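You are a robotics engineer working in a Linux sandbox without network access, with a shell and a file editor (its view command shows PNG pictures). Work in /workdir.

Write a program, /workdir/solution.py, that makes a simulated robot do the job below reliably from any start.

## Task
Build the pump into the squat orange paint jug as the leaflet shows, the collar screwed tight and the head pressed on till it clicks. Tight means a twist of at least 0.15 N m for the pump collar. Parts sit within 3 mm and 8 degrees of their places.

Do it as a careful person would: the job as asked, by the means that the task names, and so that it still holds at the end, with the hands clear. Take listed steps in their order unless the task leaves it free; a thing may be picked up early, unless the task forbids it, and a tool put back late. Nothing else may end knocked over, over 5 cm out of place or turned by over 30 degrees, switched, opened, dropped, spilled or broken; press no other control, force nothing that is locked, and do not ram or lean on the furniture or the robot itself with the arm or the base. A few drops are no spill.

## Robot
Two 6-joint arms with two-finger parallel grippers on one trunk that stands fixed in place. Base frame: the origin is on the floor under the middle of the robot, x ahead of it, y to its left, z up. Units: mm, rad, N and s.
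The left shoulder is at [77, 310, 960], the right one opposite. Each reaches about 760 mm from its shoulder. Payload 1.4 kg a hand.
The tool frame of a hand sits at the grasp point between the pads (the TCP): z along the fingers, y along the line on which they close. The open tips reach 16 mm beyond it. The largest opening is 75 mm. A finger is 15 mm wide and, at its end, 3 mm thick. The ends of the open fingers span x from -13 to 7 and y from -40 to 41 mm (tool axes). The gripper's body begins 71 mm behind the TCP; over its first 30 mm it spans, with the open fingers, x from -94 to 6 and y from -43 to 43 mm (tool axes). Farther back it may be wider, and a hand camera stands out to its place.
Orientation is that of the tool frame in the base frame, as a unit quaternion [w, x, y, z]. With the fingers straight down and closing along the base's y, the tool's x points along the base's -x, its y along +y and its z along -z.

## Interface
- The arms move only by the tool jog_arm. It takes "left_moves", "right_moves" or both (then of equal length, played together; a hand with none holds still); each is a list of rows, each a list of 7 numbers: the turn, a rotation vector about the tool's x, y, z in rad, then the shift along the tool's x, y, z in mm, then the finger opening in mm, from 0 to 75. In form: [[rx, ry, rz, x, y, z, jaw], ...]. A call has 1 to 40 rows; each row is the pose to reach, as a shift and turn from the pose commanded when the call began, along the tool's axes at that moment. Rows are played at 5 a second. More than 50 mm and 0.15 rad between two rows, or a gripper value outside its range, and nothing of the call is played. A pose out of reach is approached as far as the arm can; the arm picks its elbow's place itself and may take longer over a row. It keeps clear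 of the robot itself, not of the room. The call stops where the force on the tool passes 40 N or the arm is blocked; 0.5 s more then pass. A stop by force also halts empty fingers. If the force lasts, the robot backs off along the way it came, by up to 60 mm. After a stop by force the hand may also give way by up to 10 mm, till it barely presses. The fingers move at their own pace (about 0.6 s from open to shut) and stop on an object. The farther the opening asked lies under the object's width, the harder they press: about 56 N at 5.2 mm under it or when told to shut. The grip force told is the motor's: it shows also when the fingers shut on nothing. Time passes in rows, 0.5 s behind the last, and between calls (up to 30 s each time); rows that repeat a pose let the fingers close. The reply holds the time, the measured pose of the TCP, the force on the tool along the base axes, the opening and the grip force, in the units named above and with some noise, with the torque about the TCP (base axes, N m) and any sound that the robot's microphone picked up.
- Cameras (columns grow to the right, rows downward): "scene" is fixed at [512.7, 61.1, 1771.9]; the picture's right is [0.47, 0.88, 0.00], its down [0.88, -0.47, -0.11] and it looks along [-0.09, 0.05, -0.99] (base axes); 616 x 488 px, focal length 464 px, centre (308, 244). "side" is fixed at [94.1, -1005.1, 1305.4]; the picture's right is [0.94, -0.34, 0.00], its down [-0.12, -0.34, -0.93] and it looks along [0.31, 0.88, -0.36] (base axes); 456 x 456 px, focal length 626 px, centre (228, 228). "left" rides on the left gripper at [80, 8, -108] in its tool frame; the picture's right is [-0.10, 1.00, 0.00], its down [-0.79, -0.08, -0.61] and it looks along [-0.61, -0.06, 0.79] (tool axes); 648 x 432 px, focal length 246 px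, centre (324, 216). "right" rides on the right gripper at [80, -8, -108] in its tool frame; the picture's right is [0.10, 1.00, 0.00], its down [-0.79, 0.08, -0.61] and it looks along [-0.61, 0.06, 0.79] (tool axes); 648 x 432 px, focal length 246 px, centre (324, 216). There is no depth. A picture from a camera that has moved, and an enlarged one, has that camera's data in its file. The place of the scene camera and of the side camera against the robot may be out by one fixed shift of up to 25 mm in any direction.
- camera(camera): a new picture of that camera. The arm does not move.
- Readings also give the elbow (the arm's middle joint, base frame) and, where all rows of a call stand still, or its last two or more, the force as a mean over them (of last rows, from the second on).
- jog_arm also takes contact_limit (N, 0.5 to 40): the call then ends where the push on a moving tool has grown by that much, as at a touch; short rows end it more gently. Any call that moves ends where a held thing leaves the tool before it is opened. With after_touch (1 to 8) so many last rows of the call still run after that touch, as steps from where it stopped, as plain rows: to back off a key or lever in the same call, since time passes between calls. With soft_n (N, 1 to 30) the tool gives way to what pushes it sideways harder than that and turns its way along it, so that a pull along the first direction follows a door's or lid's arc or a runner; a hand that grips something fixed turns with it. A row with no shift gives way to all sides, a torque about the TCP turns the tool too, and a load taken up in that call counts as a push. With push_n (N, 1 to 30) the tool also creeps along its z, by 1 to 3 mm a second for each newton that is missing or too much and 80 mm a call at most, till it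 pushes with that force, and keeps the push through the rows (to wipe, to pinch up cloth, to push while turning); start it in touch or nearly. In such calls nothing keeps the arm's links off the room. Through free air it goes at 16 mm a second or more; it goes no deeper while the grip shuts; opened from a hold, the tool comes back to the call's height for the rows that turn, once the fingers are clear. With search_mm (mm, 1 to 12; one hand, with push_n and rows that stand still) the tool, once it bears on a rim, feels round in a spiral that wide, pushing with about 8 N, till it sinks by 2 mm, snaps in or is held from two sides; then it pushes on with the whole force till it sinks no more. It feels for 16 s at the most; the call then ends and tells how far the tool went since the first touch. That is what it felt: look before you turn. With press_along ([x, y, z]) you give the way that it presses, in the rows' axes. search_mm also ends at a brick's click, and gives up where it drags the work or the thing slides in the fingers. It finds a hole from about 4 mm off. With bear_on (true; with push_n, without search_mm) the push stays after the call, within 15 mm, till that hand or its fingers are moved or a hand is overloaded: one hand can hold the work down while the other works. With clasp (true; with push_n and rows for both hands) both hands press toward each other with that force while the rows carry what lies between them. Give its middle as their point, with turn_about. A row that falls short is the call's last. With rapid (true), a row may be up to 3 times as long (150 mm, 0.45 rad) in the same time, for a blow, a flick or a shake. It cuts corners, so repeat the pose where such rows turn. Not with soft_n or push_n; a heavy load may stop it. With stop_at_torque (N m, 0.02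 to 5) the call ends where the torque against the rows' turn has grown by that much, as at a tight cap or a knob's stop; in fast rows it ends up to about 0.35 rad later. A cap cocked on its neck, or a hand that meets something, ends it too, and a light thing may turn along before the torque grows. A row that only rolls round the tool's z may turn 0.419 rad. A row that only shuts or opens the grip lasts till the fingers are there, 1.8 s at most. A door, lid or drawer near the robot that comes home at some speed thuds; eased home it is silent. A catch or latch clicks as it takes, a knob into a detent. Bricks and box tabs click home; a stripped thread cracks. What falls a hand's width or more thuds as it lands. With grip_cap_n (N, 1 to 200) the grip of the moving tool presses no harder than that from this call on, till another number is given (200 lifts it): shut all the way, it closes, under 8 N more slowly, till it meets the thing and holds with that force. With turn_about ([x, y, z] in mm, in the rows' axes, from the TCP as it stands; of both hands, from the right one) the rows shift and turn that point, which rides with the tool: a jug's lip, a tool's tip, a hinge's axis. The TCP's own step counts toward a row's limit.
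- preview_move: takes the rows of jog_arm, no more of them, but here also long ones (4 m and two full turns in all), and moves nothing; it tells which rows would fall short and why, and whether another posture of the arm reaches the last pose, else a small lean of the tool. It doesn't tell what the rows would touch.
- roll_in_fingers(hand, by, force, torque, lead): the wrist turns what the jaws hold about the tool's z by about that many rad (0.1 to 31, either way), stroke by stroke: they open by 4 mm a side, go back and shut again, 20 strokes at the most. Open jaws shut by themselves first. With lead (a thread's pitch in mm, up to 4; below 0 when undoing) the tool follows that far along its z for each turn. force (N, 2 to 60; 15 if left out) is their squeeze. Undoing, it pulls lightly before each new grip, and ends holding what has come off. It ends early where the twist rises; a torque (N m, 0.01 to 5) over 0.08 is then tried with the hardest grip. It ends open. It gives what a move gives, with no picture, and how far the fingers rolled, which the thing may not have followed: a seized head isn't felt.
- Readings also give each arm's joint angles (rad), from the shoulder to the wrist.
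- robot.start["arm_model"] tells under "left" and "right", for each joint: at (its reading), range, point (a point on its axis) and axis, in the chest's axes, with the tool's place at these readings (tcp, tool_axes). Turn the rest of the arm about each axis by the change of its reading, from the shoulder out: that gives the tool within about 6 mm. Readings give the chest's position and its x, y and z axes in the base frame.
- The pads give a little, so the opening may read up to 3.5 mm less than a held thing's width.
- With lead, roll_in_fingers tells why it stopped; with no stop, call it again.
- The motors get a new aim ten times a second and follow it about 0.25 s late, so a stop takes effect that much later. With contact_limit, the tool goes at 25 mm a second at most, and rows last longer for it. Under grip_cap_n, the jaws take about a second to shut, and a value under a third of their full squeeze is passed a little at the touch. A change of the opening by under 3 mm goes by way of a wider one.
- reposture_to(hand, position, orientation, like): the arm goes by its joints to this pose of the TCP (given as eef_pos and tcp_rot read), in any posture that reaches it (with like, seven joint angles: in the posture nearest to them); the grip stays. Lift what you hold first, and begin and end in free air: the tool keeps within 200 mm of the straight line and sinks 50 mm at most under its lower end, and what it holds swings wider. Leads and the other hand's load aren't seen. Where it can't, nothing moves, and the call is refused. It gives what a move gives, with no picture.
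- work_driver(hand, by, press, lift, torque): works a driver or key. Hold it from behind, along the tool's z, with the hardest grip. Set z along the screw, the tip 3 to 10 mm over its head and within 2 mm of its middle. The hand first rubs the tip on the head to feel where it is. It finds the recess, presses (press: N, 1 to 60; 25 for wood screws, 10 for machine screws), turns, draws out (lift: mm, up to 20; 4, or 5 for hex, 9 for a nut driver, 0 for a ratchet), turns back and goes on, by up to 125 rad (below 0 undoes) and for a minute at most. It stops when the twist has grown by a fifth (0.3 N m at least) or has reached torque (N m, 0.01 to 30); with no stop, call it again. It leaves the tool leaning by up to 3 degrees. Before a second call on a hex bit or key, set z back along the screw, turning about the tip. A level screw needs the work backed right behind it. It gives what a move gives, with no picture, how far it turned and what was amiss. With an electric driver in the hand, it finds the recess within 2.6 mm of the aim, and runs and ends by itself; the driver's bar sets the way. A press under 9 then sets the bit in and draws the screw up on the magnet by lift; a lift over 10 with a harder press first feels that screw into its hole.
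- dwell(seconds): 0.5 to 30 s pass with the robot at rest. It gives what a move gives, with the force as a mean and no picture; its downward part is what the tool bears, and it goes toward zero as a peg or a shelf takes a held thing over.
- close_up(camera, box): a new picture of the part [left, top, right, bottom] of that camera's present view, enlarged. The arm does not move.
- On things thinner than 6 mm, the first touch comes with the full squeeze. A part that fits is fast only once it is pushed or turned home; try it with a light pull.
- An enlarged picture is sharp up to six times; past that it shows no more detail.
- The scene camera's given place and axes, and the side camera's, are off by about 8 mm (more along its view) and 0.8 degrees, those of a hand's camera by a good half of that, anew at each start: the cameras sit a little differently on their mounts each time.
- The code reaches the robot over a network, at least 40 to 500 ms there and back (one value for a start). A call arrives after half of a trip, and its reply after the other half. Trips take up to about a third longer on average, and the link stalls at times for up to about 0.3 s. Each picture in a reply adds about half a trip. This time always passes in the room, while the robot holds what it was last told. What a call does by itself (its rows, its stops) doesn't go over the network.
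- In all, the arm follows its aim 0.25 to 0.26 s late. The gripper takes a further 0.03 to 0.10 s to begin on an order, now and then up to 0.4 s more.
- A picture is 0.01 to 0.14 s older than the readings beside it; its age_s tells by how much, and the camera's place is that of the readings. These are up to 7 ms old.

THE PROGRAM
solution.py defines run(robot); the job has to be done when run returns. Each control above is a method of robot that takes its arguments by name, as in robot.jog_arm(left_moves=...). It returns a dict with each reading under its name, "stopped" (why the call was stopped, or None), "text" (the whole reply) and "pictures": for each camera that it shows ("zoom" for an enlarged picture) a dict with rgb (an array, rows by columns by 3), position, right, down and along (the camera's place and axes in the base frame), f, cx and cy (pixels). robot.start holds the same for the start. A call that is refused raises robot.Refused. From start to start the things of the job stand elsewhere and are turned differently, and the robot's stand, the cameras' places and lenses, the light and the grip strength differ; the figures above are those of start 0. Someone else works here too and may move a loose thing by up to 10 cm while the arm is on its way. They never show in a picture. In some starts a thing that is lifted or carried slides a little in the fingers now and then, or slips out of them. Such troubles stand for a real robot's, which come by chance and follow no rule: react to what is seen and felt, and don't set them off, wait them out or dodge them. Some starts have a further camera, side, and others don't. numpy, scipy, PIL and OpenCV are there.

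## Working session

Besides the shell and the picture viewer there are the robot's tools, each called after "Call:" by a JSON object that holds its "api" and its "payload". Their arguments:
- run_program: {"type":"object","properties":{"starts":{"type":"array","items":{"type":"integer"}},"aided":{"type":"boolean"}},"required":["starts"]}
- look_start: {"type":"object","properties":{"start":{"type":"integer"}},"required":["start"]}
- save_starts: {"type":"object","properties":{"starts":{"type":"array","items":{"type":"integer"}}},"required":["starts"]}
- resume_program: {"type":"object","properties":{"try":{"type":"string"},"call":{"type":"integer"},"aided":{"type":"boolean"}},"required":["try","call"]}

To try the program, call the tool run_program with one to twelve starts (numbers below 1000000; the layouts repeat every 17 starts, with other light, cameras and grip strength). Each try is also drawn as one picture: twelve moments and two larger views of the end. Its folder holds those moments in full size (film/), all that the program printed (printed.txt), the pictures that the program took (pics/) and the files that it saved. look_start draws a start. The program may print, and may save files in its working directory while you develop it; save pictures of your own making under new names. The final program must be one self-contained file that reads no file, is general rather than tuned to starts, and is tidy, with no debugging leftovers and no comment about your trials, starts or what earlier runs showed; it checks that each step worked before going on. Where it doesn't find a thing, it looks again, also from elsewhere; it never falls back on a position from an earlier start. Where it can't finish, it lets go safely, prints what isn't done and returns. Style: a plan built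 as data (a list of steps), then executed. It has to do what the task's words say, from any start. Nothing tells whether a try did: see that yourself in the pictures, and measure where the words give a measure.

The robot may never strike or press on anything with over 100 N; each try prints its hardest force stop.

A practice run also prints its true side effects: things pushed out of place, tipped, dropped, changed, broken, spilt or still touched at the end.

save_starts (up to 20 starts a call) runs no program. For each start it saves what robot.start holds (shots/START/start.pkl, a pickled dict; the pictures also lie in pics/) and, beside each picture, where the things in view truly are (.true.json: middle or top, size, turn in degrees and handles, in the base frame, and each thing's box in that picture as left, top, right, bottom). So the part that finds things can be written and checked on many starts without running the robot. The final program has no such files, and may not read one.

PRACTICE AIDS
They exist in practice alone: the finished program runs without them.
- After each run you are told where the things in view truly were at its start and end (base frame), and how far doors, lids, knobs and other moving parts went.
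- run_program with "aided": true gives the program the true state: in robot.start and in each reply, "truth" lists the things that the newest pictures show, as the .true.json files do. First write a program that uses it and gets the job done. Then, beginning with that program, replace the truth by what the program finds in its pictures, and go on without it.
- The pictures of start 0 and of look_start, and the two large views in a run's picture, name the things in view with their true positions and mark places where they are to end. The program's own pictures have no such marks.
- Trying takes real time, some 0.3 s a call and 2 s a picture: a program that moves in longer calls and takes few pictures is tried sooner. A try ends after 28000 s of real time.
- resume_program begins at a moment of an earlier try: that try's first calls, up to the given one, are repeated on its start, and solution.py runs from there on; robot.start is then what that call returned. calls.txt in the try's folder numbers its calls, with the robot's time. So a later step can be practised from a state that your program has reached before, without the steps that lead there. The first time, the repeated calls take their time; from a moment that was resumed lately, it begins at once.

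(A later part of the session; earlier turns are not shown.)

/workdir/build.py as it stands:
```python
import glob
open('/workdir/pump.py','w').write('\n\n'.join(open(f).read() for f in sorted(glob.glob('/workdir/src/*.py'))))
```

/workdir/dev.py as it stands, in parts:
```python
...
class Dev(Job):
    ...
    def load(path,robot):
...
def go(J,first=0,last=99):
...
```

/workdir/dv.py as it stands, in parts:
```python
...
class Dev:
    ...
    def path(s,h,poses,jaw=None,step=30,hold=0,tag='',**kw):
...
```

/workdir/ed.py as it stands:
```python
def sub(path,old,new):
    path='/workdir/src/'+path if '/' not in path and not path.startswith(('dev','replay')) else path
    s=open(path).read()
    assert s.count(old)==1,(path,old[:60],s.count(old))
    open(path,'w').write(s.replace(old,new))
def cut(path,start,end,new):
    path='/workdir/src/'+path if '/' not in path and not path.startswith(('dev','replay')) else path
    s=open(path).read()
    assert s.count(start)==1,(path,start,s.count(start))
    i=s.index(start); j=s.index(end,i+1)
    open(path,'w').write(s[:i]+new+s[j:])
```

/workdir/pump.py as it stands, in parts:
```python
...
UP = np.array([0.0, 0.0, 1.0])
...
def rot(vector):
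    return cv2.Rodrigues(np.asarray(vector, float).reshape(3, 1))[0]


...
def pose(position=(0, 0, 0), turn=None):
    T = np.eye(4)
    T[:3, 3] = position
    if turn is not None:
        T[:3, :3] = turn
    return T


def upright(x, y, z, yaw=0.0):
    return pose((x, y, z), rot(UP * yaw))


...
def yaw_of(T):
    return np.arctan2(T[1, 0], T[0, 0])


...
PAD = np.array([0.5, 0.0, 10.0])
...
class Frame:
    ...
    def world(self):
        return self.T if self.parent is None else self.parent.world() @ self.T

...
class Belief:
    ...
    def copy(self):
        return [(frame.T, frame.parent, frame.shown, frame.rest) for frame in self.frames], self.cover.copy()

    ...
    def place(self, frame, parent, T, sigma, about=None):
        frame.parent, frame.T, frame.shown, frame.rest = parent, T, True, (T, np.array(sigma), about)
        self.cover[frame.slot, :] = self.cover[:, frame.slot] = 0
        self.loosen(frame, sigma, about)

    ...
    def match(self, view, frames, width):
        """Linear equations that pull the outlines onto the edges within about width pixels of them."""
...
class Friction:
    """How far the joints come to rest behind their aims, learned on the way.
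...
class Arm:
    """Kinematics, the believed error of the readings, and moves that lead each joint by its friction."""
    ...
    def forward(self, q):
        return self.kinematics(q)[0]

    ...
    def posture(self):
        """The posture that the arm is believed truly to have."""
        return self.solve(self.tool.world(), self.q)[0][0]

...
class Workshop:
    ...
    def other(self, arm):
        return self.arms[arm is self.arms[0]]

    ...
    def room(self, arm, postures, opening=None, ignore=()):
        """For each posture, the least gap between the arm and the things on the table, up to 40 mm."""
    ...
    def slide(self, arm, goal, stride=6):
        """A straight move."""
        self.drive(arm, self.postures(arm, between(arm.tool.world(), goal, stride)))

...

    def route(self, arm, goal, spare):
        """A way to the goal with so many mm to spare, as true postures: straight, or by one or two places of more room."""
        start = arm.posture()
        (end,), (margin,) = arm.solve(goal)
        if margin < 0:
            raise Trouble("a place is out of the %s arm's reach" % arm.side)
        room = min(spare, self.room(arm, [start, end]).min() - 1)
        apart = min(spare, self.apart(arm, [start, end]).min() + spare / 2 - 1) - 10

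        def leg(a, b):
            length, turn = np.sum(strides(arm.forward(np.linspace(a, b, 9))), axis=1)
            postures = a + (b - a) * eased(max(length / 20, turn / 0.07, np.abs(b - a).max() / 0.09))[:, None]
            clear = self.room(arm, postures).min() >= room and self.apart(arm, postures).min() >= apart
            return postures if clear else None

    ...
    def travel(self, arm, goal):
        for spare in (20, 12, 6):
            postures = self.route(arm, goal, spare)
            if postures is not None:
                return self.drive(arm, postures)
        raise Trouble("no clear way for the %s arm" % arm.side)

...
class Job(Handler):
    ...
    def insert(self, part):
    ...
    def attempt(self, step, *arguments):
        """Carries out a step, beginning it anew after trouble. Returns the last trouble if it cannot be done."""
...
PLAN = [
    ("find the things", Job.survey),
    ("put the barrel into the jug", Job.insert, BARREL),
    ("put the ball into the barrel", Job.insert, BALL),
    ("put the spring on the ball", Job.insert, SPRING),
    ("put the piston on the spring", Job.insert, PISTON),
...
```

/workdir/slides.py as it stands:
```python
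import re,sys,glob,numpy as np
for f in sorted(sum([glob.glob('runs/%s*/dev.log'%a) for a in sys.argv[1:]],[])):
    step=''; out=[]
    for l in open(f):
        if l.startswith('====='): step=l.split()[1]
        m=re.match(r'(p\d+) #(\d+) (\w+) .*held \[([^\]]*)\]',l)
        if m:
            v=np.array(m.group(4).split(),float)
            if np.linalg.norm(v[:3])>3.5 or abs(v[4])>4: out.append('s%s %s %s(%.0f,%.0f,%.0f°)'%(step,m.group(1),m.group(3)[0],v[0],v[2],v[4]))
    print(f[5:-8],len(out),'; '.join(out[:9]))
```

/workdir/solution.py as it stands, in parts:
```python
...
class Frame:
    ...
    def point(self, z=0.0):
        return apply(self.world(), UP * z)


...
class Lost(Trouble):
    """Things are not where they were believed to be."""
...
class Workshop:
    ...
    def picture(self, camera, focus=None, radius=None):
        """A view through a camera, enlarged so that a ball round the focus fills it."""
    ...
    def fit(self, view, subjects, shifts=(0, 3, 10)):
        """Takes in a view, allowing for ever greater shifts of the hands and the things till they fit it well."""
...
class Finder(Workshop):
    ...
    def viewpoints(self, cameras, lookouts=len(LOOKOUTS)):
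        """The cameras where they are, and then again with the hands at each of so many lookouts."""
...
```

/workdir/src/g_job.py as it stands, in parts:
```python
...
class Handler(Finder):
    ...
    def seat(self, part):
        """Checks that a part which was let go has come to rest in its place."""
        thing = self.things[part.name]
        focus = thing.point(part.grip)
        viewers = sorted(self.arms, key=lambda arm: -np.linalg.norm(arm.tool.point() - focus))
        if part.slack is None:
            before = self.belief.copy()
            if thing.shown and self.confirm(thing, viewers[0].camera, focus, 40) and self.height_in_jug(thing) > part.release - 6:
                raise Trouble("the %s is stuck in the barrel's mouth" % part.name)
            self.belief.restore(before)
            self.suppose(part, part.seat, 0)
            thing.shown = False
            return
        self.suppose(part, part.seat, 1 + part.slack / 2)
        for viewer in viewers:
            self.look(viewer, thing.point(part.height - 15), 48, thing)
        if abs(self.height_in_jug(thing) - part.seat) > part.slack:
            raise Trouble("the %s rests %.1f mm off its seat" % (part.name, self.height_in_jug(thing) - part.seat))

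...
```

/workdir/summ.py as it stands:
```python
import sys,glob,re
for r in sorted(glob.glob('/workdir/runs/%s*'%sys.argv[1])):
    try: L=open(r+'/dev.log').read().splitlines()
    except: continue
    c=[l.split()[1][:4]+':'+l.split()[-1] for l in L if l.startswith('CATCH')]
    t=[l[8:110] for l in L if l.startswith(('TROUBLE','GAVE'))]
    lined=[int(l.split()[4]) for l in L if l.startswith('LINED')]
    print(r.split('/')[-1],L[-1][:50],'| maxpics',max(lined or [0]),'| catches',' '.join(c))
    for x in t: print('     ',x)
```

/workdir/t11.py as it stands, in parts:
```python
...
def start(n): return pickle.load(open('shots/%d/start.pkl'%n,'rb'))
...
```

```bash
cd /workdir && python3 - <<'E'
from ed import *
cut('e_shop.py','    def route(self, arm, goal, spare):','        start = arm.posture()','''    def route(self, arm, goal, thrift):
        """A clear way to the goal as true postures: straight, or else by one or two places of more room.

        thrift, from 0 to 1, is how much of the usual room to spare may be given up.
        """
''')
cut('e_shop.py','        room = min(spare,','\n        def leg','''        room = min(20 - 14 * thrift, self.room(arm, [start, end]).min() - 1)
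        apart = min(10, self.apart(arm, [start, end]).min() - 1) - 12 * thrift
''')
sub('e_shop.py','''        for spare in (20, 12, 6):
            postures = self.route(arm, goal, spare)''','''        for thrift in (0, 0.5, 1):
            postures = self.route(arm, goal, thrift)''')
E
python3 build.py
cat > dry.py <<'E'
# kinematic dry run: belief == truth, ideal arm. Finds planning dead ends.
import os
os.environ['OMP_NUM_THREADS']=os.environ['OPENBLAS_NUM_THREADS']='1'
import sys,pickle,json,time,collections
sys.path.insert(0,'/workdir')
from pump import *
import pump
np.set_printoptions(precision=1,suppress=True,linewidth=170)
Friction.lead=lambda s,w,k: np.zeros(6)
Arm.learn=lambda s,w: None
Arm.strain=lambda s,*a: np.zeros(6)
class Dummy:
    class Refused(Exception): pass
    def __init__(s,n): s.start=pickle.load(open('/workdir/shots/%d/start.pkl'%n,'rb'))
def truth(n):
    t={}
    for f in sorted(os.listdir('/workdir/shots/%d/pics'%n)):
        if f.endswith('.true.json'):
            for x in json.load(open('/workdir/shots/%d/pics/'%n+f))['things']: t[x['name'].split()[-1]]=x
    return t
RAD=dict(jug=53,board=85,block=58,collar=25,ring=12)
def layout(seed):
    R=np.random.default_rng(seed); n=seed%17; t={}
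    for m in (n,n+17): t.update(truth(m))
    L={k:np.r_[np.array(t[k]['centre'][:2])+R.normal(0,3,2),np.radians(t[k]['yaw']+R.normal(0,2))] for k in RAD}
    moved=''
    if R.random()<.5:
        k=R.choice(list(RAD))
        for _ in range(100):
            a=R.uniform(0,7); p=L[k][:2]+R.uniform(40,100)*np.array([np.cos(a),np.sin(a)])
            if 375<p[0]-RAD[k]*.8 and p[0]+RAD[k]*.8<665 and -390<p[1]<300 and all(np.linalg.norm(p-L[o][:2])>RAD[k]+RAD[o]+12 for o in RAD if o!=k):
                L[k][:2]=p; L[k][2]+=R.normal(0,.2); moved=k; break
    return n,L,moved
class Dry(Job):
    def __init__(s,seed):
        n,s.L,s.moved=layout(seed); super().__init__(Dummy(n)); s.R=np.random.default_rng(seed); s.notes=[]; s.zc=127.; s.pulls=0; s.step=''
        for a in s.arms: a.tool.T=np.eye(4)
        s.yaw=s.L['jug'][2]
    def find(s,things):
        for t in things: s.belief.place(t,s.table,upright(*s.L[t.name][:2],0,s.L[t.name][2]*(t.name in('board','block'))),[0]*6)
    def play(s,arm,aims,**o):
        aims=np.array(aims); a=s.apart(arm,aims).min()
        if a<-8: s.notes.append('%s apart %.0f'%(s.step,a))
        arm.aim=arm.q=arm.angles=aims[-1]; arm.read.T=arm.forward(arm.q); arm.width=arm.jaw or s.w
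        s.heard='snap'
    def grasp(s,part,arm):
        s.w=part.width-1; super().grasp(part,arm)
    def pick(s,part):
        arm=super().pick(part); th=arm.held
        tip=s.R.normal(0,.03) if s.R.random()<.9 else s.R.normal(0,.15)
        th.T=pose(PAD,rot([0,tip,0]))@pose(-PAD)@th.T; return arm
    def look(s,arm,focus,r,*sub):
        c=s.things['collar']
        if c.parent is s.jug: c.T=upright(0,0,s.zc,yaw_of(c.T))
        return collections.defaultdict(lambda:(100,1.0))
    def look_round(s,*a): pass
    def confirm(s,*a): return False
    def settle(s,arm,goal,*a,**k): s.slide(arm,goal); return True
    def unsettle(s,*a): pass
    def turn(s,arm,thing,angle,push):
        super().turn(arm,thing,angle,push)
        if thing.name=='collar': s.zc=max(s.zc+angle*4/2/np.pi*.9,121.9)
    def find_label(s,arm):
        o=s.other(arm)
        if o.jaw==0:
            s.pulls+=1; o.torque=np.array([0,0,.25])
            if s.pulls>2: s.yaw-=s.R.uniform(.12,.3)
        s.label.T=upright(0,0,0,s.yaw-yaw_of(s.jug.world())); s.label.parent=s.jug; s.label.shown=False; return s.yaw
    def route(s,arm,goal,thrift):
        if thrift: s.notes.append('%s thrift %.1f'%(s.step,thrift))
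        return super().route(arm,goal,thrift)
    def recover(s,e): s.notes.append('%s TROUBLE %s'%(s.step,e)); super().recover(e)
def one(seed):
    t=time.time(); J=Dry(seed); res='ok'
    for k,(title,step,*a) in enumerate(PLAN):
        J.step='s%d'%k; e=J.attempt(step,*a)
        if e: res='FAIL s%d %s'%(k,e); break
    print(seed,J.moved,J.L[J.moved][:2] if J.moved else '',res,'%.0fs'%(time.time()-t),list(dict.fromkeys(J.notes))[:6],flush=True); return J
if __name__=='__main__':
    for seed in range(int(sys.argv[1]),int(sys.argv[2])): one(seed)
E
(timeout 500 python3 dry.py 0 6 > v/dry_a.txt 2>&1 &) ; timeout 500 python3 dry.py 6 12 > v/dry_b.txt 2>&1; sleep 5; cat v/dry_a.txt v/dry_b.txt
```

```text
Traceback (most recent call last):
  File "/workdir/dry.py", line 80, in <module>
    for seed in range(int(sys.argv[1]),int(sys.argv[2])): one(seed)
                                                          ~~~^^^^^^
  File "/workdir/dry.py", line 74, in one
    t=time.time(); J=Dry(seed); res='ok'
                     ~~~^^^^^^
  File "/workdir/dry.py", line 36, in __init__
    n,s.L,s.moved=layout(seed); super().__init__(Dummy(n)); s.R=np.random.default_rng(seed); s.notes=[]; s.zc=127.; s.pulls=0; s.step=''
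                  ~~~~~~^^^^^^
  File "/workdir/dry.py", line 25, in layout
    L={k:np.r_[np.array(t[k]['centre'][:2])+R.normal(0,3,2),np.radians(t[k]['yaw']+R.normal(0,2))] for k in RAD}
                        ~^^^
KeyError: 'block'
```

```bash
cd /workdir && cat v/dry_b.txt; python3 - <<'E'
import sys; sys.argv=['x']
from dry import *
for n in range(17):
    t={}
    for m in (n,n+17): t.update(truth(m))
    print(n,{k:(t[k]['centre'][:2],t[k]['yaw']) if k in t else None for k in ('jug','board','block','head','collar','ring')})
E
```

```text
Traceback (most recent call last):
  File "/workdir/dry.py", line 80, in <module>
    for seed in range(int(sys.argv[1]),int(sys.argv[2])): one(seed)
                                                          ~~~^^^^^^
  File "/workdir/dry.py", line 74, in one
    t=time.time(); J=Dry(seed); res='ok'
                     ~~~^^^^^^
  File "/workdir/dry.py", line 36, in __init__
    n,s.L,s.moved=layout(seed); super().__init__(Dummy(n)); s.R=np.random.default_rng(seed); s.notes=[]; s.zc=127.; s.pulls=0; s.step=''
                  ~~~~~~^^^^^^
  File "/workdir/dry.py", line 25, in layout
    L={k:np.r_[np.array(t[k]['centre'][:2])+R.normal(0,3,2),np.radians(t[k]['yaw']+R.normal(0,2))] for k in RAD}
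                        ~^^^
KeyError: 'block'
0 {'jug': ([612.0, -81.0], -88.0), 'board': ([471.0, 149.0], -96.0), 'block': ([531.0, -261.0], -94.0), 'head': ([530.0, -267.0], -4.0), 'collar': ([442.0, -209.0], -73.0), 'ring': ([508.0, -175.0], -169.0)}
1 {'jug': ([604.0, -36.0], -94.0), 'board': ([456.0, 103.0], -99.0), 'block': ([611.0, -176.0], -81.0), 'head': ([612.0, -182.0], 9.0), 'collar': ([521.0, -177.0], -89.0), 'ring': ([491.0, -247.0], -158.0)}
2 {'jug': ([601.0, -59.0], -59.0), 'board': ([471.0, 156.0], -71.0), 'block': ([506.0, -234.0], -96.0), 'head': ([505.0, -240.0], -6.0), 'collar': ([460.0, -72.0], -90.0), 'ring': ([445.0, -314.0], 158.0)}
3 {'jug': ([601.0, -25.0], -86.0), 'board': ([441.0, 170.0], -105.0), 'block': ([607.0, -178.0], -72.0), 'head': ([609.0, -184.0], 18.0), 'collar': ([488.0, -181.0], -82.0), 'ring': ([479.0, -302.0], -172.0)}
4 {'jug': ([595.0, -62.0], -150.0), 'board': ([540.0, 128.0], -127.0), 'block': ([408.0, -131.0], -118.0), 'head': ([405.0, -137.0], -28.0), 'collar': ([372.0, -30.0], -159.0), 'ring': ([301.0, -88.0], 142.0)}
5 {'jug': ([555.0, -93.0], -116.0), 'board': ([480.0, 70.0], -93.0), 'block': ([572.0, -235.0], -108.0), 'head': ([570.0, -241.0], -18.0), 'collar': ([437.0, -189.0], -74.0), 'ring': ([427.0, -298.0], -175.0)}
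6 {'jug': ([599.0, -41.0], -85.0), 'board': ([455.0, 140.0], -93.0), 'block': None, 'head': ([577.0, -188.0], -2.0), 'collar': ([465.0, -59.0], -100.0), 'ring': ([394.0, -185.0], -156.0)}
7 {'jug': ([556.0, -31.0], -69.0), 'board': None, 'block': ([569.0, -264.0], -85.0), 'head': ([569.0, -271.0], 5.0), 'collar': ([476.0, -218.0], -109.0), 'ring': ([455.0, -281.0], -176.0)}
8 {'jug': ([538.0, -79.0], -73.0), 'board': ([541.0, 104.0], -114.0), 'block': ([521.0, -270.0], -84.0), 'head': ([521.0, -277.0], 6.0), 'collar': ([405.0, -188.0], -80.0), 'ring': ([389.0, -267.0], 167.0)}
9 {'jug': ([555.0, -52.0], -105.0), 'board': ([497.0, 133.0], -111.0), 'block': ([582.0, -212.0], -105.0), 'head': ([580.0, -219.0], -15.0), 'collar': ([432.0, -140.0], -95.0), 'ring': ([440.0, -313.0], 143.0)}
10 {'jug': ([530.0, -43.0], -74.0), 'board': None, 'block': ([556.0, -229.0], -107.0), 'head': ([555.0, -235.0], -17.0), 'collar': ([410.0, -108.0], -101.0), 'ring': ([475.0, -275.0], 158.0)}
11 {'jug': ([555.0, -72.0], -98.0), 'board': ([506.0, 99.0], -73.0), 'block': ([522.0, -206.0], -115.0), 'head': ([519.0, -212.0], -25.0), 'collar': ([414.0, -104.0], -53.0), 'ring': ([393.0, -197.0], -145.0)}
12 {'jug': ([567.0, -79.0], -56.0), 'board': ([464.0, 150.0], -85.0), 'block': None, 'head': ([573.0, -231.0], 14.0), 'collar': ([434.0, -174.0], -127.0), 'ring': ([487.0, -311.0], -147.0)}
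13 {'jug': ([575.0, -28.0], -98.0), 'board': ([487.0, 163.0], -68.0), 'block': ([530.0, -212.0], -124.0), 'head': ([526.0, -218.0], -34.0), 'collar': ([452.0, -71.0], -125.0), 'ring': ([381.0, -277.0], 177.0)}
14 {'jug': ([542.0, -64.0], -104.0), 'board': ([491.0, 165.0], -91.0), 'block': ([528.0, -269.0], -128.0), 'head': ([524.0, -274.0], -38.0), 'collar': ([410.0, -207.0], -62.0), 'ring': ([505.0, -167.0], 159.0)}
15 {'jug': ([549.0, -79.0], -124.0), 'board': ([555.0, 142.0], -84.0), 'block': ([510.0, -254.0], -75.0), 'head': ([512.0, -261.0], 15.0), 'collar': ([429.0, -157.0], -100.0), 'ring': ([434.0, -278.0], 178.0)}
16 {'jug': ([560.0, -56.0], -100.0), 'board': ([528.0, 131.0], -102.0), 'block': ([572.0, -249.0], -102.0), 'head': ([571.0, -256.0], -12.0), 'collar': ([406.0, -193.0], -109.0), 'ring': ([552.0, -155.0], 154.0)}
```

```bash
cd /workdir && python3 - <<'E'
from ed import *
sub('/workdir/dry.py',"    L={k:","""    for k,c,off,dy in (('board','barrel',(35,-25,0),0),('block','head',(-6,0,0),-90)):
        if k not in t: y=t[c]['yaw']+dy; t[k]=dict(centre=np.array(t[c]['centre'])+rot(UP*np.radians(y))@off,yaw=y)
    L={k:""")
sub('/workdir/dry.py',"    return n,L,moved","""    if R.random()<.35:
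        a=R.normal(0,.25) if n!=4 else R.uniform(0,.9); c=L['jug'][:2].copy(); d=R.normal(0,15,2)
        for k in L: L[k][:2]=c+d+rot(UP*a)[:2,:2]@(L[k][:2]-c); L[k][2]+=a
        L['turn']=np.r_[np.degrees(a),0]; L[moved+'+turn']=np.r_[L[moved][:2] if moved else L['jug'][:2]]; moved+='+turn'
    return n,L,moved""")
E
(timeout 500 python3 dry.py 0 6 > v/dry_a.txt 2>&1 &) ; timeout 500 python3 dry.py 6 12 > v/dry_b.txt 2>&1; sleep 5; cat v/dry_a.txt v/dry_b.txt
```

```text
0 jug+turn [ 556.2 -111.2] ok 511 rin1 ring [ 439.2 -231.1] ok 382   o2   ok 283   o3 +turn [4 collar [422.2 -18.2] ok 33s []
5   ok 34s []
k 27s []
5   ok 31s []
6 block+turn [ 478.4 -141.4] ok 57s []
7   ok 40s []
8 jug [ 491.2 -147. ] ok 34s []
9 +turn [545.  -27.7] ok 34s []
10 +turn [524.  -38.8] ok 36s []
11   ok 21s []
```

```bash
cd /workdir && pkill -f dry.py; (nice -n 15 python3 dry.py 100 260 > v/dry_c.txt 2>&1 &) ; python3 - <<'E'
import glob,re,collections
C=collections.defaultdict(list)
for f in sorted(glob.glob('runs/03[34]*/dev.log')):
    L=open(f).read().splitlines(); step=0
    for i,l in enumerate(L):
        if l.startswith('====='): step=int(l.split()[1])
        if l.startswith('STATE') and step in(1,4,5,8,9):
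            n=l.split()[1]; P=[x for x in L[i-4:i] if re.match(r'p\d',x)][-2:]
            C[n].append(tuple(int((re.search(n+r':(\d+)',x) or [0,0])[1]) for x in P))
for n,v in C.items(): print(n,sorted(v,key=sum)[:5])
E
```

```text
barrel [(342, 243), (337, 250), (353, 236), (335, 265), (358, 243)]
piston [(144, 138), (146, 139), (148, 138), (148, 138), (147, 140)]
collar [(398, 398), (402, 394), (396, 400), (400, 396), (400, 397)]
ring [(128, 128), (129, 128), (129, 129), (129, 129), (129, 129)]
head [(409, 442), (409, 443), (423, 441), (423, 450), (413, 465)]
```

```bash
cd /workdir && python3 - <<'E'
from ed import *
sub('g_job.py','''        for viewer in viewers:
            self.look(viewer, thing.point(part.height - 15), 48, thing)
        if abs(''','''        counts = []
        for camera in self.viewpoints([arm.camera for arm in viewers]):
            counts.append(self.fit(self.picture(camera, thing.point(part.height - 15), 48), [thing])[thing][0])
            if len(counts) > 1 and sum(counts) > 100:
                break
        else:
            raise Lost([thing])
        if abs(''')
E
python3 build.py; cat > stub.py <<'E'
import sys; sys.path.insert(0,'/workdir')
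from dev import *
def run(robot):
    J=Dev(robot); go(J)
E
cp stub.py solution.py
cat v/dry_c.txt
```

```text
(no output)
```

Call:
{"api": "run_program", "payload": {"starts": [4003,4004,4005,4006,4007,4008,4009,4010,4011,4012,4013,4014]}}

```text
start 4003: the program ran to its end; ended at 808 s after 397 calls; force stops 0; side effects: none; picture: runs/037_start4003/film.png
truly, at the start (base frame, mm): squat paint jug middle [538.0, -79.0, 807.0], turned -73.0 degrees; pump barrel middle [578.0, 125.0, 820.0], turned -114.0 degrees; valve ball middle [497.0, 80.0, 761.0], turned 156.0 degrees; pump spring middle [547.0, 57.0, 769.0], turned 156.0 degrees; pump piston middle [528.0, 148.0, 787.0], turned 156.0 degrees; dose ring middle [389.0, -267.0, 746.0], turned 167.0 degrees; pump collar middle [405.0, -188.0, 756.0], turned -80.0 degrees; pump head middle [521.0, -277.0, 776.0], turned 6.0 degrees; peg block middle [521.0, -270.0, 758.0], turned -84.0 degrees
truly, at the end (base frame, mm): squat paint jug middle [535.0, -79.0, 807.0], turned -81.0 degrees; pump barrel middle [536.0, -79.0, 820.0], turned -151.0 degrees; valve ball middle [536.0, -79.0, 821.0], turned 135.0 degrees; pump spring middle [536.0, -79.0, 848.0], turned 144.0 degrees; pump piston middle [535.0, -80.0, 900.0], turned 102.0 degrees; dose ring middle [535.0, -79.0, 900.0], turned 137.0 degrees; pump collar middle [535.0, -79.0, 877.0], turned 113.0 degrees; pump head middle [509.0, -84.0, 937.0], turned -81.0 degrees; peg block middle [520.0, -270.0, 758.0], turned -83.0 degrees; drying board middle [539.0, 105.0, 787.0], turned -113.0 degrees
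finished: calls 397 t 808.3 real 1708

start 4004: the program ran to its end; ended at 751 s after 377 calls; force stops 0; side effects: none; picture: runs/037_start4004/film.png
truly, at the start (base frame, mm): squat paint jug middle [555.0, -52.0, 807.0], turned -105.0 degrees; pump barrel middle [532.0, 157.0, 820.0], turned -111.0 degrees; valve ball middle [454.0, 106.0, 761.0], turned 159.0 degrees; pump spring middle [506.0, 87.0, 769.0], turned 159.0 degrees; pump piston middle [481.0, 176.0, 787.0], turned 159.0 degrees; dose ring middle [440.0, -313.0, 746.0], turned 143.0 degrees; pump collar middle [432.0, -140.0, 756.0], turned -95.0 degrees; pump head middle [580.0, -219.0, 776.0], turned -15.0 degrees; drying board middle [497.0, 133.0, 787.0], turned -111.0 degrees; peg block middle [582.0, -212.0, 758.0], turned -105.0 degrees
truly, at the end (base frame, mm): squat paint jug middle [555.0, -49.0, 807.0], turned -112.0 degrees; pump barrel middle [556.0, -50.0, 820.0], turned -134.0 degrees; valve ball middle [556.0, -50.0, 821.0], turned 147.0 degrees; pump spring middle [555.0, -50.0, 848.0], turned 138.0 degrees; pump piston middle [556.0, -49.0, 900.0], turned 90.0 degrees; dose ring middle [555.0, -49.0, 900.0], turned 173.0 degrees; pump collar middle [555.0, -49.0, 877.0], turned 79.0 degrees; pump head middle [531.0, -39.0, 936.0], turned -112.0 degrees; drying board middle [495.0, 134.0, 787.0], turned -110.0 degrees; peg block middle [582.0, -211.0, 758.0], turned -105.0 degrees
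finished: calls 377 t 751.3 real 1607

start 4005: the program ran to its end; ended at 686 s after 323 calls; force stops 0; side effects: none; picture: runs/037_start4005/film.png
truly, at the start (base frame, mm): squat paint jug middle [530.0, -43.0, 807.0], turned -74.0 degrees; pump barrel middle [556.0, 210.0, 820.0], turned -86.0 degrees; valve ball middle [507.0, 131.0, 761.0], turned -176.0 degrees; pump spring middle [562.0, 135.0, 769.0], turned -176.0 degrees; pump piston middle [502.0, 206.0, 787.0], turned -176.0 degrees; dose ring middle [475.0, -275.0, 746.0], turned 158.0 degrees; pump collar middle [410.0, -108.0, 756.0], turned -101.0 degrees; pump head middle [555.0, -235.0, 776.0], turned -17.0 degrees; peg block middle [557.0, -229.0, 758.0], turned -107.0 degrees
truly, at the end (base frame, mm): squat paint jug middle [527.0, -39.0, 807.0], turned -84.0 degrees; pump barrel middle [528.0, -39.0, 820.0], turned -134.0 degrees; valve ball middle [528.0, -39.0, 821.0], turned 151.0 degrees; pump spring middle [527.0, -38.0, 848.0], turned 139.0 degrees; pump piston middle [528.0, -38.0, 900.0], turned 131.0 degrees; dose ring middle [527.0, -39.0, 900.0], turned -172.0 degrees; pump collar middle [527.0, -39.0, 877.0], turned 59.0 degrees; pump head middle [501.0, -41.0, 937.0], turned -84.0 degrees; peg block middle [556.0, -229.0, 758.0], turned -106.0 degrees; drying board middle [533.0, 174.0, 787.0], turned -85.0 degrees
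finished: calls 323 t 685.5 real 1473

start 4006: the program ran to its end; ended at 739 s after 349 calls; force stops 0; side effects: none; picture: runs/037_start4006/film.png
truly, at the start (base frame, mm): squat paint jug middle [555.0, -72.0, 807.0], turned -98.0 degrees; pump barrel middle [520.0, 140.0, 820.0], turned -73.0 degrees; valve ball middle [489.0, 53.0, 761.0], turned -163.0 degrees; pump spring middle [541.0, 68.0, 769.0], turned -163.0 degrees; pump piston middle [467.0, 124.0, 787.0], turned -163.0 degrees; dose ring middle [393.0, -197.0, 746.0], turned -145.0 degrees; pump collar middle [414.0, -104.0, 756.0], turned -53.0 degrees; pump head middle [519.0, -212.0, 776.0], turned -25.0 degrees; drying board middle [506.0, 99.0, 787.0], turned -73.0 degrees; peg block middle [522.0, -206.0, 758.0], turned -115.0 degrees
truly, at the end (base frame, mm): squat paint jug middle [554.0, -71.0, 807.0], turned -104.0 degrees; pump barrel middle [554.0, -70.0, 820.0], turned -99.0 degrees; valve ball middle [554.0, -70.0, 821.0], turned 111.0 degrees; pump spring middle [554.0, -70.0, 848.0], turned 168.0 degrees; pump piston middle [554.0, -71.0, 900.0], turned 130.0 degrees; dose ring middle [554.0, -71.0, 900.0], turned -105.0 degrees; pump collar middle [554.0, -71.0, 877.0], turned 111.0 degrees; pump head middle [528.0, -64.0, 936.0], turned -103.0 degrees; peg block middle [523.0, -206.0, 758.0], turned -115.0 degrees; drying board middle [504.0, 100.0, 787.0], turned -73.0 degrees
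finished: calls 349 t 738.7 real 1588

start 4007: the program ran to its end; ended at 778 s after 343 calls; force stops 0; side effects: none; picture: runs/037_start4007/film.png
truly, at the start (base frame, mm): squat paint jug middle [567.0, -79.0, 807.0], turned -56.0 degrees; pump barrel middle [486.0, 187.0, 820.0], turned -85.0 degrees; valve ball middle [438.0, 107.0, 761.0], turned -175.0 degrees; pump spring middle [492.0, 112.0, 769.0], turned -175.0 degrees; pump piston middle [431.0, 182.0, 787.0], turned -175.0 degrees; dose ring middle [487.0, -311.0, 746.0], turned -147.0 degrees; pump collar middle [434.0, -174.0, 756.0], turned -127.0 degrees; pump head middle [573.0, -231.0, 776.0], turned 14.0 degrees; drying board middle [464.0, 150.0, 787.0], turned -85.0 degrees; peg block middle [572.0, -225.0, 758.0], turned -76.0 degrees
truly, at the end (base frame, mm): squat paint jug middle [559.0, -77.0, 807.0], turned -70.0 degrees; pump barrel middle [559.0, -77.0, 820.0], turned -114.0 degrees; valve ball middle [559.0, -77.0, 821.0], turned 139.0 degrees; pump spring middle [559.0, -77.0, 848.0], turned 144.0 degrees; pump piston middle [560.0, -78.0, 900.0], turned 124.0 degrees; dose ring middle [560.0, -78.0, 900.0], turned -128.0 degrees; pump collar middle [559.0, -77.0, 877.0], turned 29.0 degrees; pump head middle [535.0, -87.0, 937.0], turned -69.0 degrees; drying board middle [462.0, 150.0, 787.0], turned -84.0 degrees; peg block middle [570.0, -224.0, 758.0], turned -74.0 degrees
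finished: calls 343 t 778.3 real 1622

start 4008: the program ran to its end; ended at 833 s after 368 calls; force stops 0; side effects: none; picture: runs/037_start4008/film.png
truly, at the start (base frame, mm): squat paint jug middle [575.0, -28.0, 807.0], turned -98.0 degrees; pump barrel middle [498.0, 205.0, 820.0], turned -68.0 degrees; valve ball middle [474.0, 115.0, 761.0], turned -158.0 degrees; pump spring middle [525.0, 135.0, 769.0], turned -158.0 degrees; pump piston middle [447.0, 184.0, 787.0], turned -158.0 degrees; dose ring middle [381.0, -277.0, 746.0], turned 177.0 degrees; pump collar middle [452.0, -71.0, 756.0], turned -125.0 degrees; pump head middle [526.0, -218.0, 776.0], turned -34.0 degrees; drying board middle [487.0, 163.0, 787.0], turned -68.0 degrees; peg block middle [530.0, -212.0, 758.0], turned -124.0 degrees
truly, at the end (base frame, mm): squat paint jug middle [573.0, -26.0, 807.0], turned -111.0 degrees; pump barrel middle [574.0, -26.0, 820.0], turned -107.0 degrees; valve ball middle [574.0, -26.0, 821.0], turned 177.0 degrees; pump spring middle [573.0, -26.0, 848.0], turned 130.0 degrees; pump piston middle [573.0, -26.0, 900.0], turned 89.0 degrees; dose ring middle [573.0, -27.0, 900.0], turned -115.0 degrees; pump collar middle [573.0, -26.0, 877.0], turned 31.0 degrees; pump head middle [547.0, -17.0, 936.0], turned -110.0 degrees; drying board middle [486.0, 164.0, 787.0], turned -67.0 degrees; peg block middle [529.0, -213.0, 758.0], turned -124.0 degrees
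finished: calls 368 t 832.7 real 1739

start 4009: the program ran to its end; ended at 770 s after 343 calls; force stops 0; side effects: none; picture: runs/037_start4009/film.png
truly, at the start (base frame, mm): squat paint jug middle [542.0, -64.0, 807.0], turned -104.0 degrees; pump barrel middle [516.0, 200.0, 820.0], turned -91.0 degrees; valve ball middle [460.0, 125.0, 761.0], turned 179.0 degrees; pump spring middle [515.0, 125.0, 769.0], turned 179.0 degrees; pump piston middle [461.0, 200.0, 787.0], turned 179.0 degrees; dose ring middle [505.0, -167.0, 746.0], turned 159.0 degrees; pump collar middle [410.0, -207.0, 756.0], turned -62.0 degrees; pump head middle [524.0, -274.0, 776.0], turned -38.0 degrees; peg block middle [528.0, -269.0, 758.0], turned -128.0 degrees; drying board middle [491.0, 165.0, 787.0], turned -91.0 degrees
truly, at the end (base frame, mm): squat paint jug middle [543.0, -61.0, 807.0], turned -113.0 degrees; pump barrel middle [543.0, -60.0, 820.0], turned -133.0 degrees; valve ball middle [543.0, -60.0, 821.0], turned 141.0 degrees; pump spring middle [543.0, -61.0, 848.0], turned 129.0 degrees; pump piston middle [543.0, -60.0, 900.0], turned 82.0 degrees; dose ring middle [543.0, -60.0, 900.0], turned 168.0 degrees; pump collar middle [543.0, -61.0, 877.0], turned 109.0 degrees; pump head middle [518.0, -50.0, 936.0], turned -112.0 degrees; drying board middle [490.0, 166.0, 787.0], turned -90.0 degrees; peg block middle [528.0, -269.0, 758.0], turned -128.0 degrees
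finished: calls 343 t 770.2 real 1592

start 4010: the program ran to its end; ended at 768 s after 331 calls; force stops 0; side effects: none; picture: runs/037_start4010/film.png
truly, at the start (base frame, mm): squat paint jug middle [549.0, -79.0, 807.0], turned -124.0 degrees; pump barrel middle [576.0, 180.0, 820.0], turned -84.0 degrees; valve ball middle [529.0, 99.0, 761.0], turned -174.0 degrees; pump spring middle [584.0, 105.0, 769.0], turned -174.0 degrees; pump piston middle [522.0, 174.0, 787.0], turned -174.0 degrees; dose ring middle [434.0, -278.0, 746.0], turned 178.0 degrees; pump collar middle [429.0, -157.0, 756.0], turned -100.0 degrees; pump head middle [512.0, -261.0, 776.0], turned 15.0 degrees; peg block middle [510.0, -254.0, 758.0], turned -75.0 degrees
truly, at the end (base frame, mm): squat paint jug middle [546.0, -76.0, 807.0], turned -138.0 degrees; pump barrel middle [546.0, -75.0, 820.0], turned -127.0 degrees; valve ball middle [546.0, -75.0, 821.0], turned 166.0 degrees; pump spring middle [547.0, -75.0, 848.0], turned 145.0 degrees; pump piston middle [546.0, -75.0, 900.0], turned 63.0 degrees; dose ring middle [546.0, -76.0, 900.0], turned -151.0 degrees; pump collar middle [546.0, -76.0, 877.0], turned 66.0 degrees; pump head middle [528.0, -56.0, 937.0], turned -137.0 degrees; peg block middle [510.0, -255.0, 758.0], turned -75.0 degrees; drying board middle [554.0, 143.0, 787.0], turned -83.0 degrees
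finished: calls 331 t 767.4 real 1575

start 4011: the program ran to its end; ended at 733 s after 360 calls; force stops 0; side effects: none; picture: runs/037_start4011/film.png
truly, at the start (base frame, mm): squat paint jug middle [560.0, -56.0, 807.0], turned -100.0 degrees; pump barrel middle [560.0, 160.0, 820.0], turned -102.0 degrees; valve ball middle [490.0, 99.0, 761.0], turned 168.0 degrees; pump spring middle [544.0, 87.0, 769.0], turned 168.0 degrees; pump piston middle [506.0, 172.0, 787.0], turned 168.0 degrees; dose ring middle [552.0, -155.0, 746.0], turned 154.0 degrees; pump collar middle [406.0, -193.0, 756.0], turned -109.0 degrees; pump head middle [571.0, -256.0, 776.0], turned -12.0 degrees; peg block middle [572.0, -249.0, 758.0], turned -102.0 degrees
truly, at the end (base frame, mm): squat paint jug middle [556.0, -55.0, 807.0], turned -114.0 degrees; pump barrel middle [557.0, -55.0, 820.0], turned -144.0 degrees; valve ball middle [557.0, -55.0, 821.0], turned 74.0 degrees; pump spring middle [557.0, -55.0, 848.0], turned 143.0 degrees; pump piston middle [556.0, -55.0, 900.0], turned 78.0 degrees; dose ring middle [556.0, -55.0, 900.0], turned 164.0 degrees; pump collar middle [556.0, -55.0, 877.0], turned 16.0 degrees; pump head middle [532.0, -44.0, 937.0], turned -113.0 degrees; peg block middle [571.0, -249.0, 758.0], turned -101.0 degrees; drying board middle [527.0, 132.0, 787.0], turned -102.0 degrees
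finished: calls 360 t 732.8 real 1615

start 4012: the program ran to its end; ended at 848 s after 405 calls; force stops 0; side effects: none; picture: runs/037_start4012/film.png
truly, at the start (base frame, mm): squat paint jug middle [612.0, -81.0, 807.0], turned -88.0 degrees; pump barrel middle [500.0, 181.0, 820.0], turned -96.0 degrees; valve ball middle [437.0, 112.0, 761.0], turned 174.0 degrees; pump spring middle [492.0, 106.0, 769.0], turned 174.0 degrees; pump piston middle [445.0, 187.0, 787.0], turned 174.0 degrees; dose ring middle [508.0, -175.0, 746.0], turned -169.0 degrees; pump collar middle [442.0, -209.0, 756.0], turned -73.0 degrees; pump head middle [530.0, -267.0, 776.0], turned -4.0 degrees; peg block middle [531.0, -261.0, 758.0], turned -94.0 degrees; drying board middle [471.0, 149.0, 787.0], turned -96.0 degrees
truly, at the end (base frame, mm): squat paint jug middle [611.0, -77.0, 807.0], turned -102.0 degrees; pump barrel middle [611.0, -77.0, 820.0], turned -127.0 degrees; valve ball middle [611.0, -77.0, 821.0], turned 133.0 degrees; pump spring middle [611.0, -78.0, 848.0], turned 134.0 degrees; pump piston middle [611.0, -77.0, 900.0], turned 135.0 degrees; dose ring middle [611.0, -77.0, 900.0], turned -170.0 degrees; pump collar middle [611.0, -77.0, 877.0], turned 93.0 degrees; pump head middle [585.0, -72.0, 936.0], turned -101.0 degrees; peg block middle [531.0, -261.0, 758.0], turned -95.0 degrees; drying board middle [471.0, 149.0, 787.0], turned -95.0 degrees
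TROUBLE call 41 pic 21 Lost('it has lost the barrel')
TROUBLE call 361 pic 134 Trouble('the head has not found the stem')
finished: calls 405 t 847.9 real 1857

start 4013: the program ran to its end; ended at 766 s after 362 calls; force stops 0; side effects: none; picture: runs/037_start4013/film.png
truly, at the start (base frame, mm): squat paint jug middle [604.0, -36.0, 807.0], turned -94.0 degrees; pump barrel middle [486.0, 133.0, 820.0], turned -99.0 degrees; valve ball middle [420.0, 68.0, 761.0], turned 171.0 degrees; pump spring middle [474.0, 59.0, 769.0], turned 171.0 degrees; pump piston middle [432.0, 142.0, 787.0], turned 171.0 degrees; dose ring middle [491.0, -247.0, 746.0], turned -158.0 degrees; pump collar middle [521.0, -177.0, 756.0], turned -89.0 degrees; pump head middle [612.0, -182.0, 776.0], turned 9.0 degrees; drying board middle [456.0, 103.0, 787.0], turned -99.0 degrees; peg block middle [611.0, -176.0, 758.0], turned -81.0 degrees
truly, at the end (base frame, mm): squat paint jug middle [604.0, -31.0, 807.0], turned -108.0 degrees; pump barrel middle [604.0, -31.0, 820.0], turned -124.0 degrees; valve ball middle [604.0, -31.0, 821.0], turned 156.0 degrees; pump spring middle [604.0, -31.0, 848.0], turned 126.0 degrees; pump piston middle [603.0, -31.0, 900.0], turned 117.0 degrees; dose ring middle [603.0, -31.0, 900.0], turned -139.0 degrees; pump collar middle [604.0, -31.0, 877.0], turned 85.0 degrees; pump head middle [576.0, -23.0, 935.0], turned -106.0 degrees; drying board middle [456.0, 103.0, 787.0], turned -99.0 degrees
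TROUBLE call 137 pic 60 Lost('it has lost the collar')
TROUBLE call 314 pic 130 Lost('it has lost the head')
TROUBLE call 316 pic 133 Lost('it has lost the head')
finished: calls 362 t 765.6 real 1690

start 4014: the program ran to its end; ended at 782 s after 381 calls; force stops 0; side effects: none; picture: runs/037_start4014/film.png
truly, at the start (base frame, mm): squat paint jug middle [601.0, -59.0, 807.0], turned -59.0 degrees; pump barrel middle [483.0, 197.0, 820.0], turned -71.0 degrees; valve ball middle [456.0, 108.0, 761.0], turned -161.0 degrees; pump spring middle [508.0, 126.0, 769.0], turned -161.0 degrees; pump piston middle [431.0, 179.0, 787.0], turned -161.0 degrees; dose ring middle [445.0, -314.0, 746.0], turned 158.0 degrees; pump collar middle [460.0, -72.0, 756.0], turned -90.0 degrees; pump head middle [505.0, -241.0, 776.0], turned -6.0 degrees; drying board middle [471.0, 156.0, 787.0], turned -71.0 degrees; peg block middle [505.0, -234.0, 758.0], turned -96.0 degrees
truly, at the end (base frame, mm): squat paint jug middle [597.0, -58.0, 807.0], turned -72.0 degrees; pump barrel middle [598.0, -57.0, 820.0], turned -116.0 degrees; valve ball middle [598.0, -57.0, 821.0], turned 153.0 degrees; pump piston middle [598.0, -57.0, 900.0], turned -163.0 degrees; dose ring middle [598.0, -57.0, 900.0], turned 177.0 degrees; pump collar middle [597.0, -58.0, 877.0], turned 88.0 degrees; pump head middle [573.0, -65.0, 937.0], turned -72.0 degrees; peg block middle [505.0, -234.0, 758.0], turned -95.0 degrees; drying board middle [471.0, 156.0, 787.0], turned -70.0 degrees
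TROUBLE call 181 pic 75 Lost('it has lost the collar')
finished: calls 381 t 782.4 real 1613
```

```bash
cd /workdir; python3 summ.py 037; python3 slides.py 037; grep -c ok v/dry_c.txt; grep -v "ok .*\[\]" v/dry_c.txt | cut -c1-260
```

```text
037_start4003 finished: calls 397 t 808.3 real 1708 | maxpics 6 | catches barr:52.7 coll:135.8
037_start4004 finished: calls 377 t 751.3 real 1607 | maxpics 4 | catches coll:136.2
037_start4005 finished: calls 323 t 685.5 real 1473 | maxpics 5 | catches 
037_start4006 finished: calls 349 t 738.7 real 1588 | maxpics 6 | catches coll:136.1
037_start4007 finished: calls 343 t 778.3 real 1622 | maxpics 7 | catches 
037_start4008 finished: calls 368 t 832.7 real 1739 | maxpics 6 | catches coll:133.2
037_start4009 finished: calls 343 t 770.2 real 1592 | maxpics 6 | catches 
037_start4010 finished: calls 331 t 767.4 real 1575 | maxpics 4 | catches spri:148.0
037_start4011 finished: calls 360 t 732.8 real 1615 | maxpics 6 | catches spri:147.3
037_start4012 finished: calls 405 t 847.9 real 1857 | maxpics 4 | catches coll:133.5
      call 41 pic 21 Lost('it has lost the barrel')
      call 361 pic 134 Trouble('the head has not found the stem')
037_start4013 finished: calls 362 t 765.6 real 1690 | maxpics 6 | catches 
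      call 137 pic 60 Lost('it has lost the collar')
      call 314 pic 130 Lost('it has lost the head')
      call 316 pic 133 Lost('it has lost the head')
037_start4014 finished: calls 381 t 782.4 real 1613 | maxpics 5 | catches spri:147.4 spri:148.3 pist:147.0
      call 181 pic 75 Lost('it has lost the collar')
037_start4003 2 s8 p112 r(0,2,8°); s8 p115 l(-0,-2,-7°)
037_start4004 2 s8 p101 r(-1,3,9°); s8 p104 l(-1,-2,-8°)
037_start4005 3 s3 p037 l(-2,4,4°); s8 p098 r(-0,2,8°); s8 p101 l(-0,0,-7°)
037_start4006 0 
037_start4007 0 
037_start4008 2 s3 p037 l(-2,7,3°); s3 p038 r(3,-5,-0°)
037_start4009 2 s3 p039 l(-2,3,1°); s8 p102 r(-0,2,5°)
037_start4010 3 s3 p039 r(-1,3,-10°); s3 p040 l(2,-4,1°); s3 p042 l(-1,0,8°)
037_start4011 0 
037_start4012 1 s9 p125 r(0,-0,-5°)
037_start4013 5 s9 p128 r(0,4,-0°); s9 p131 r(0,4,-2°); s9 p132 r(-1,6,-2°); s9 p134 r(0,4,-2°); s9 p135 r(-2,5,-10°)
037_start4014 1 s3 p042 r(-2,-3,-2°)
70
152   ok 26s ['s4 TROUBLE the piston has tipped in the fingers']
154   ok 27s ['s8 TROUBLE the ring has tipped in the fingers']
166 ring+turn [ 471.6 -204.1] ok 24s ['s8 TROUBLE the ring has tipped in the fingers']
```

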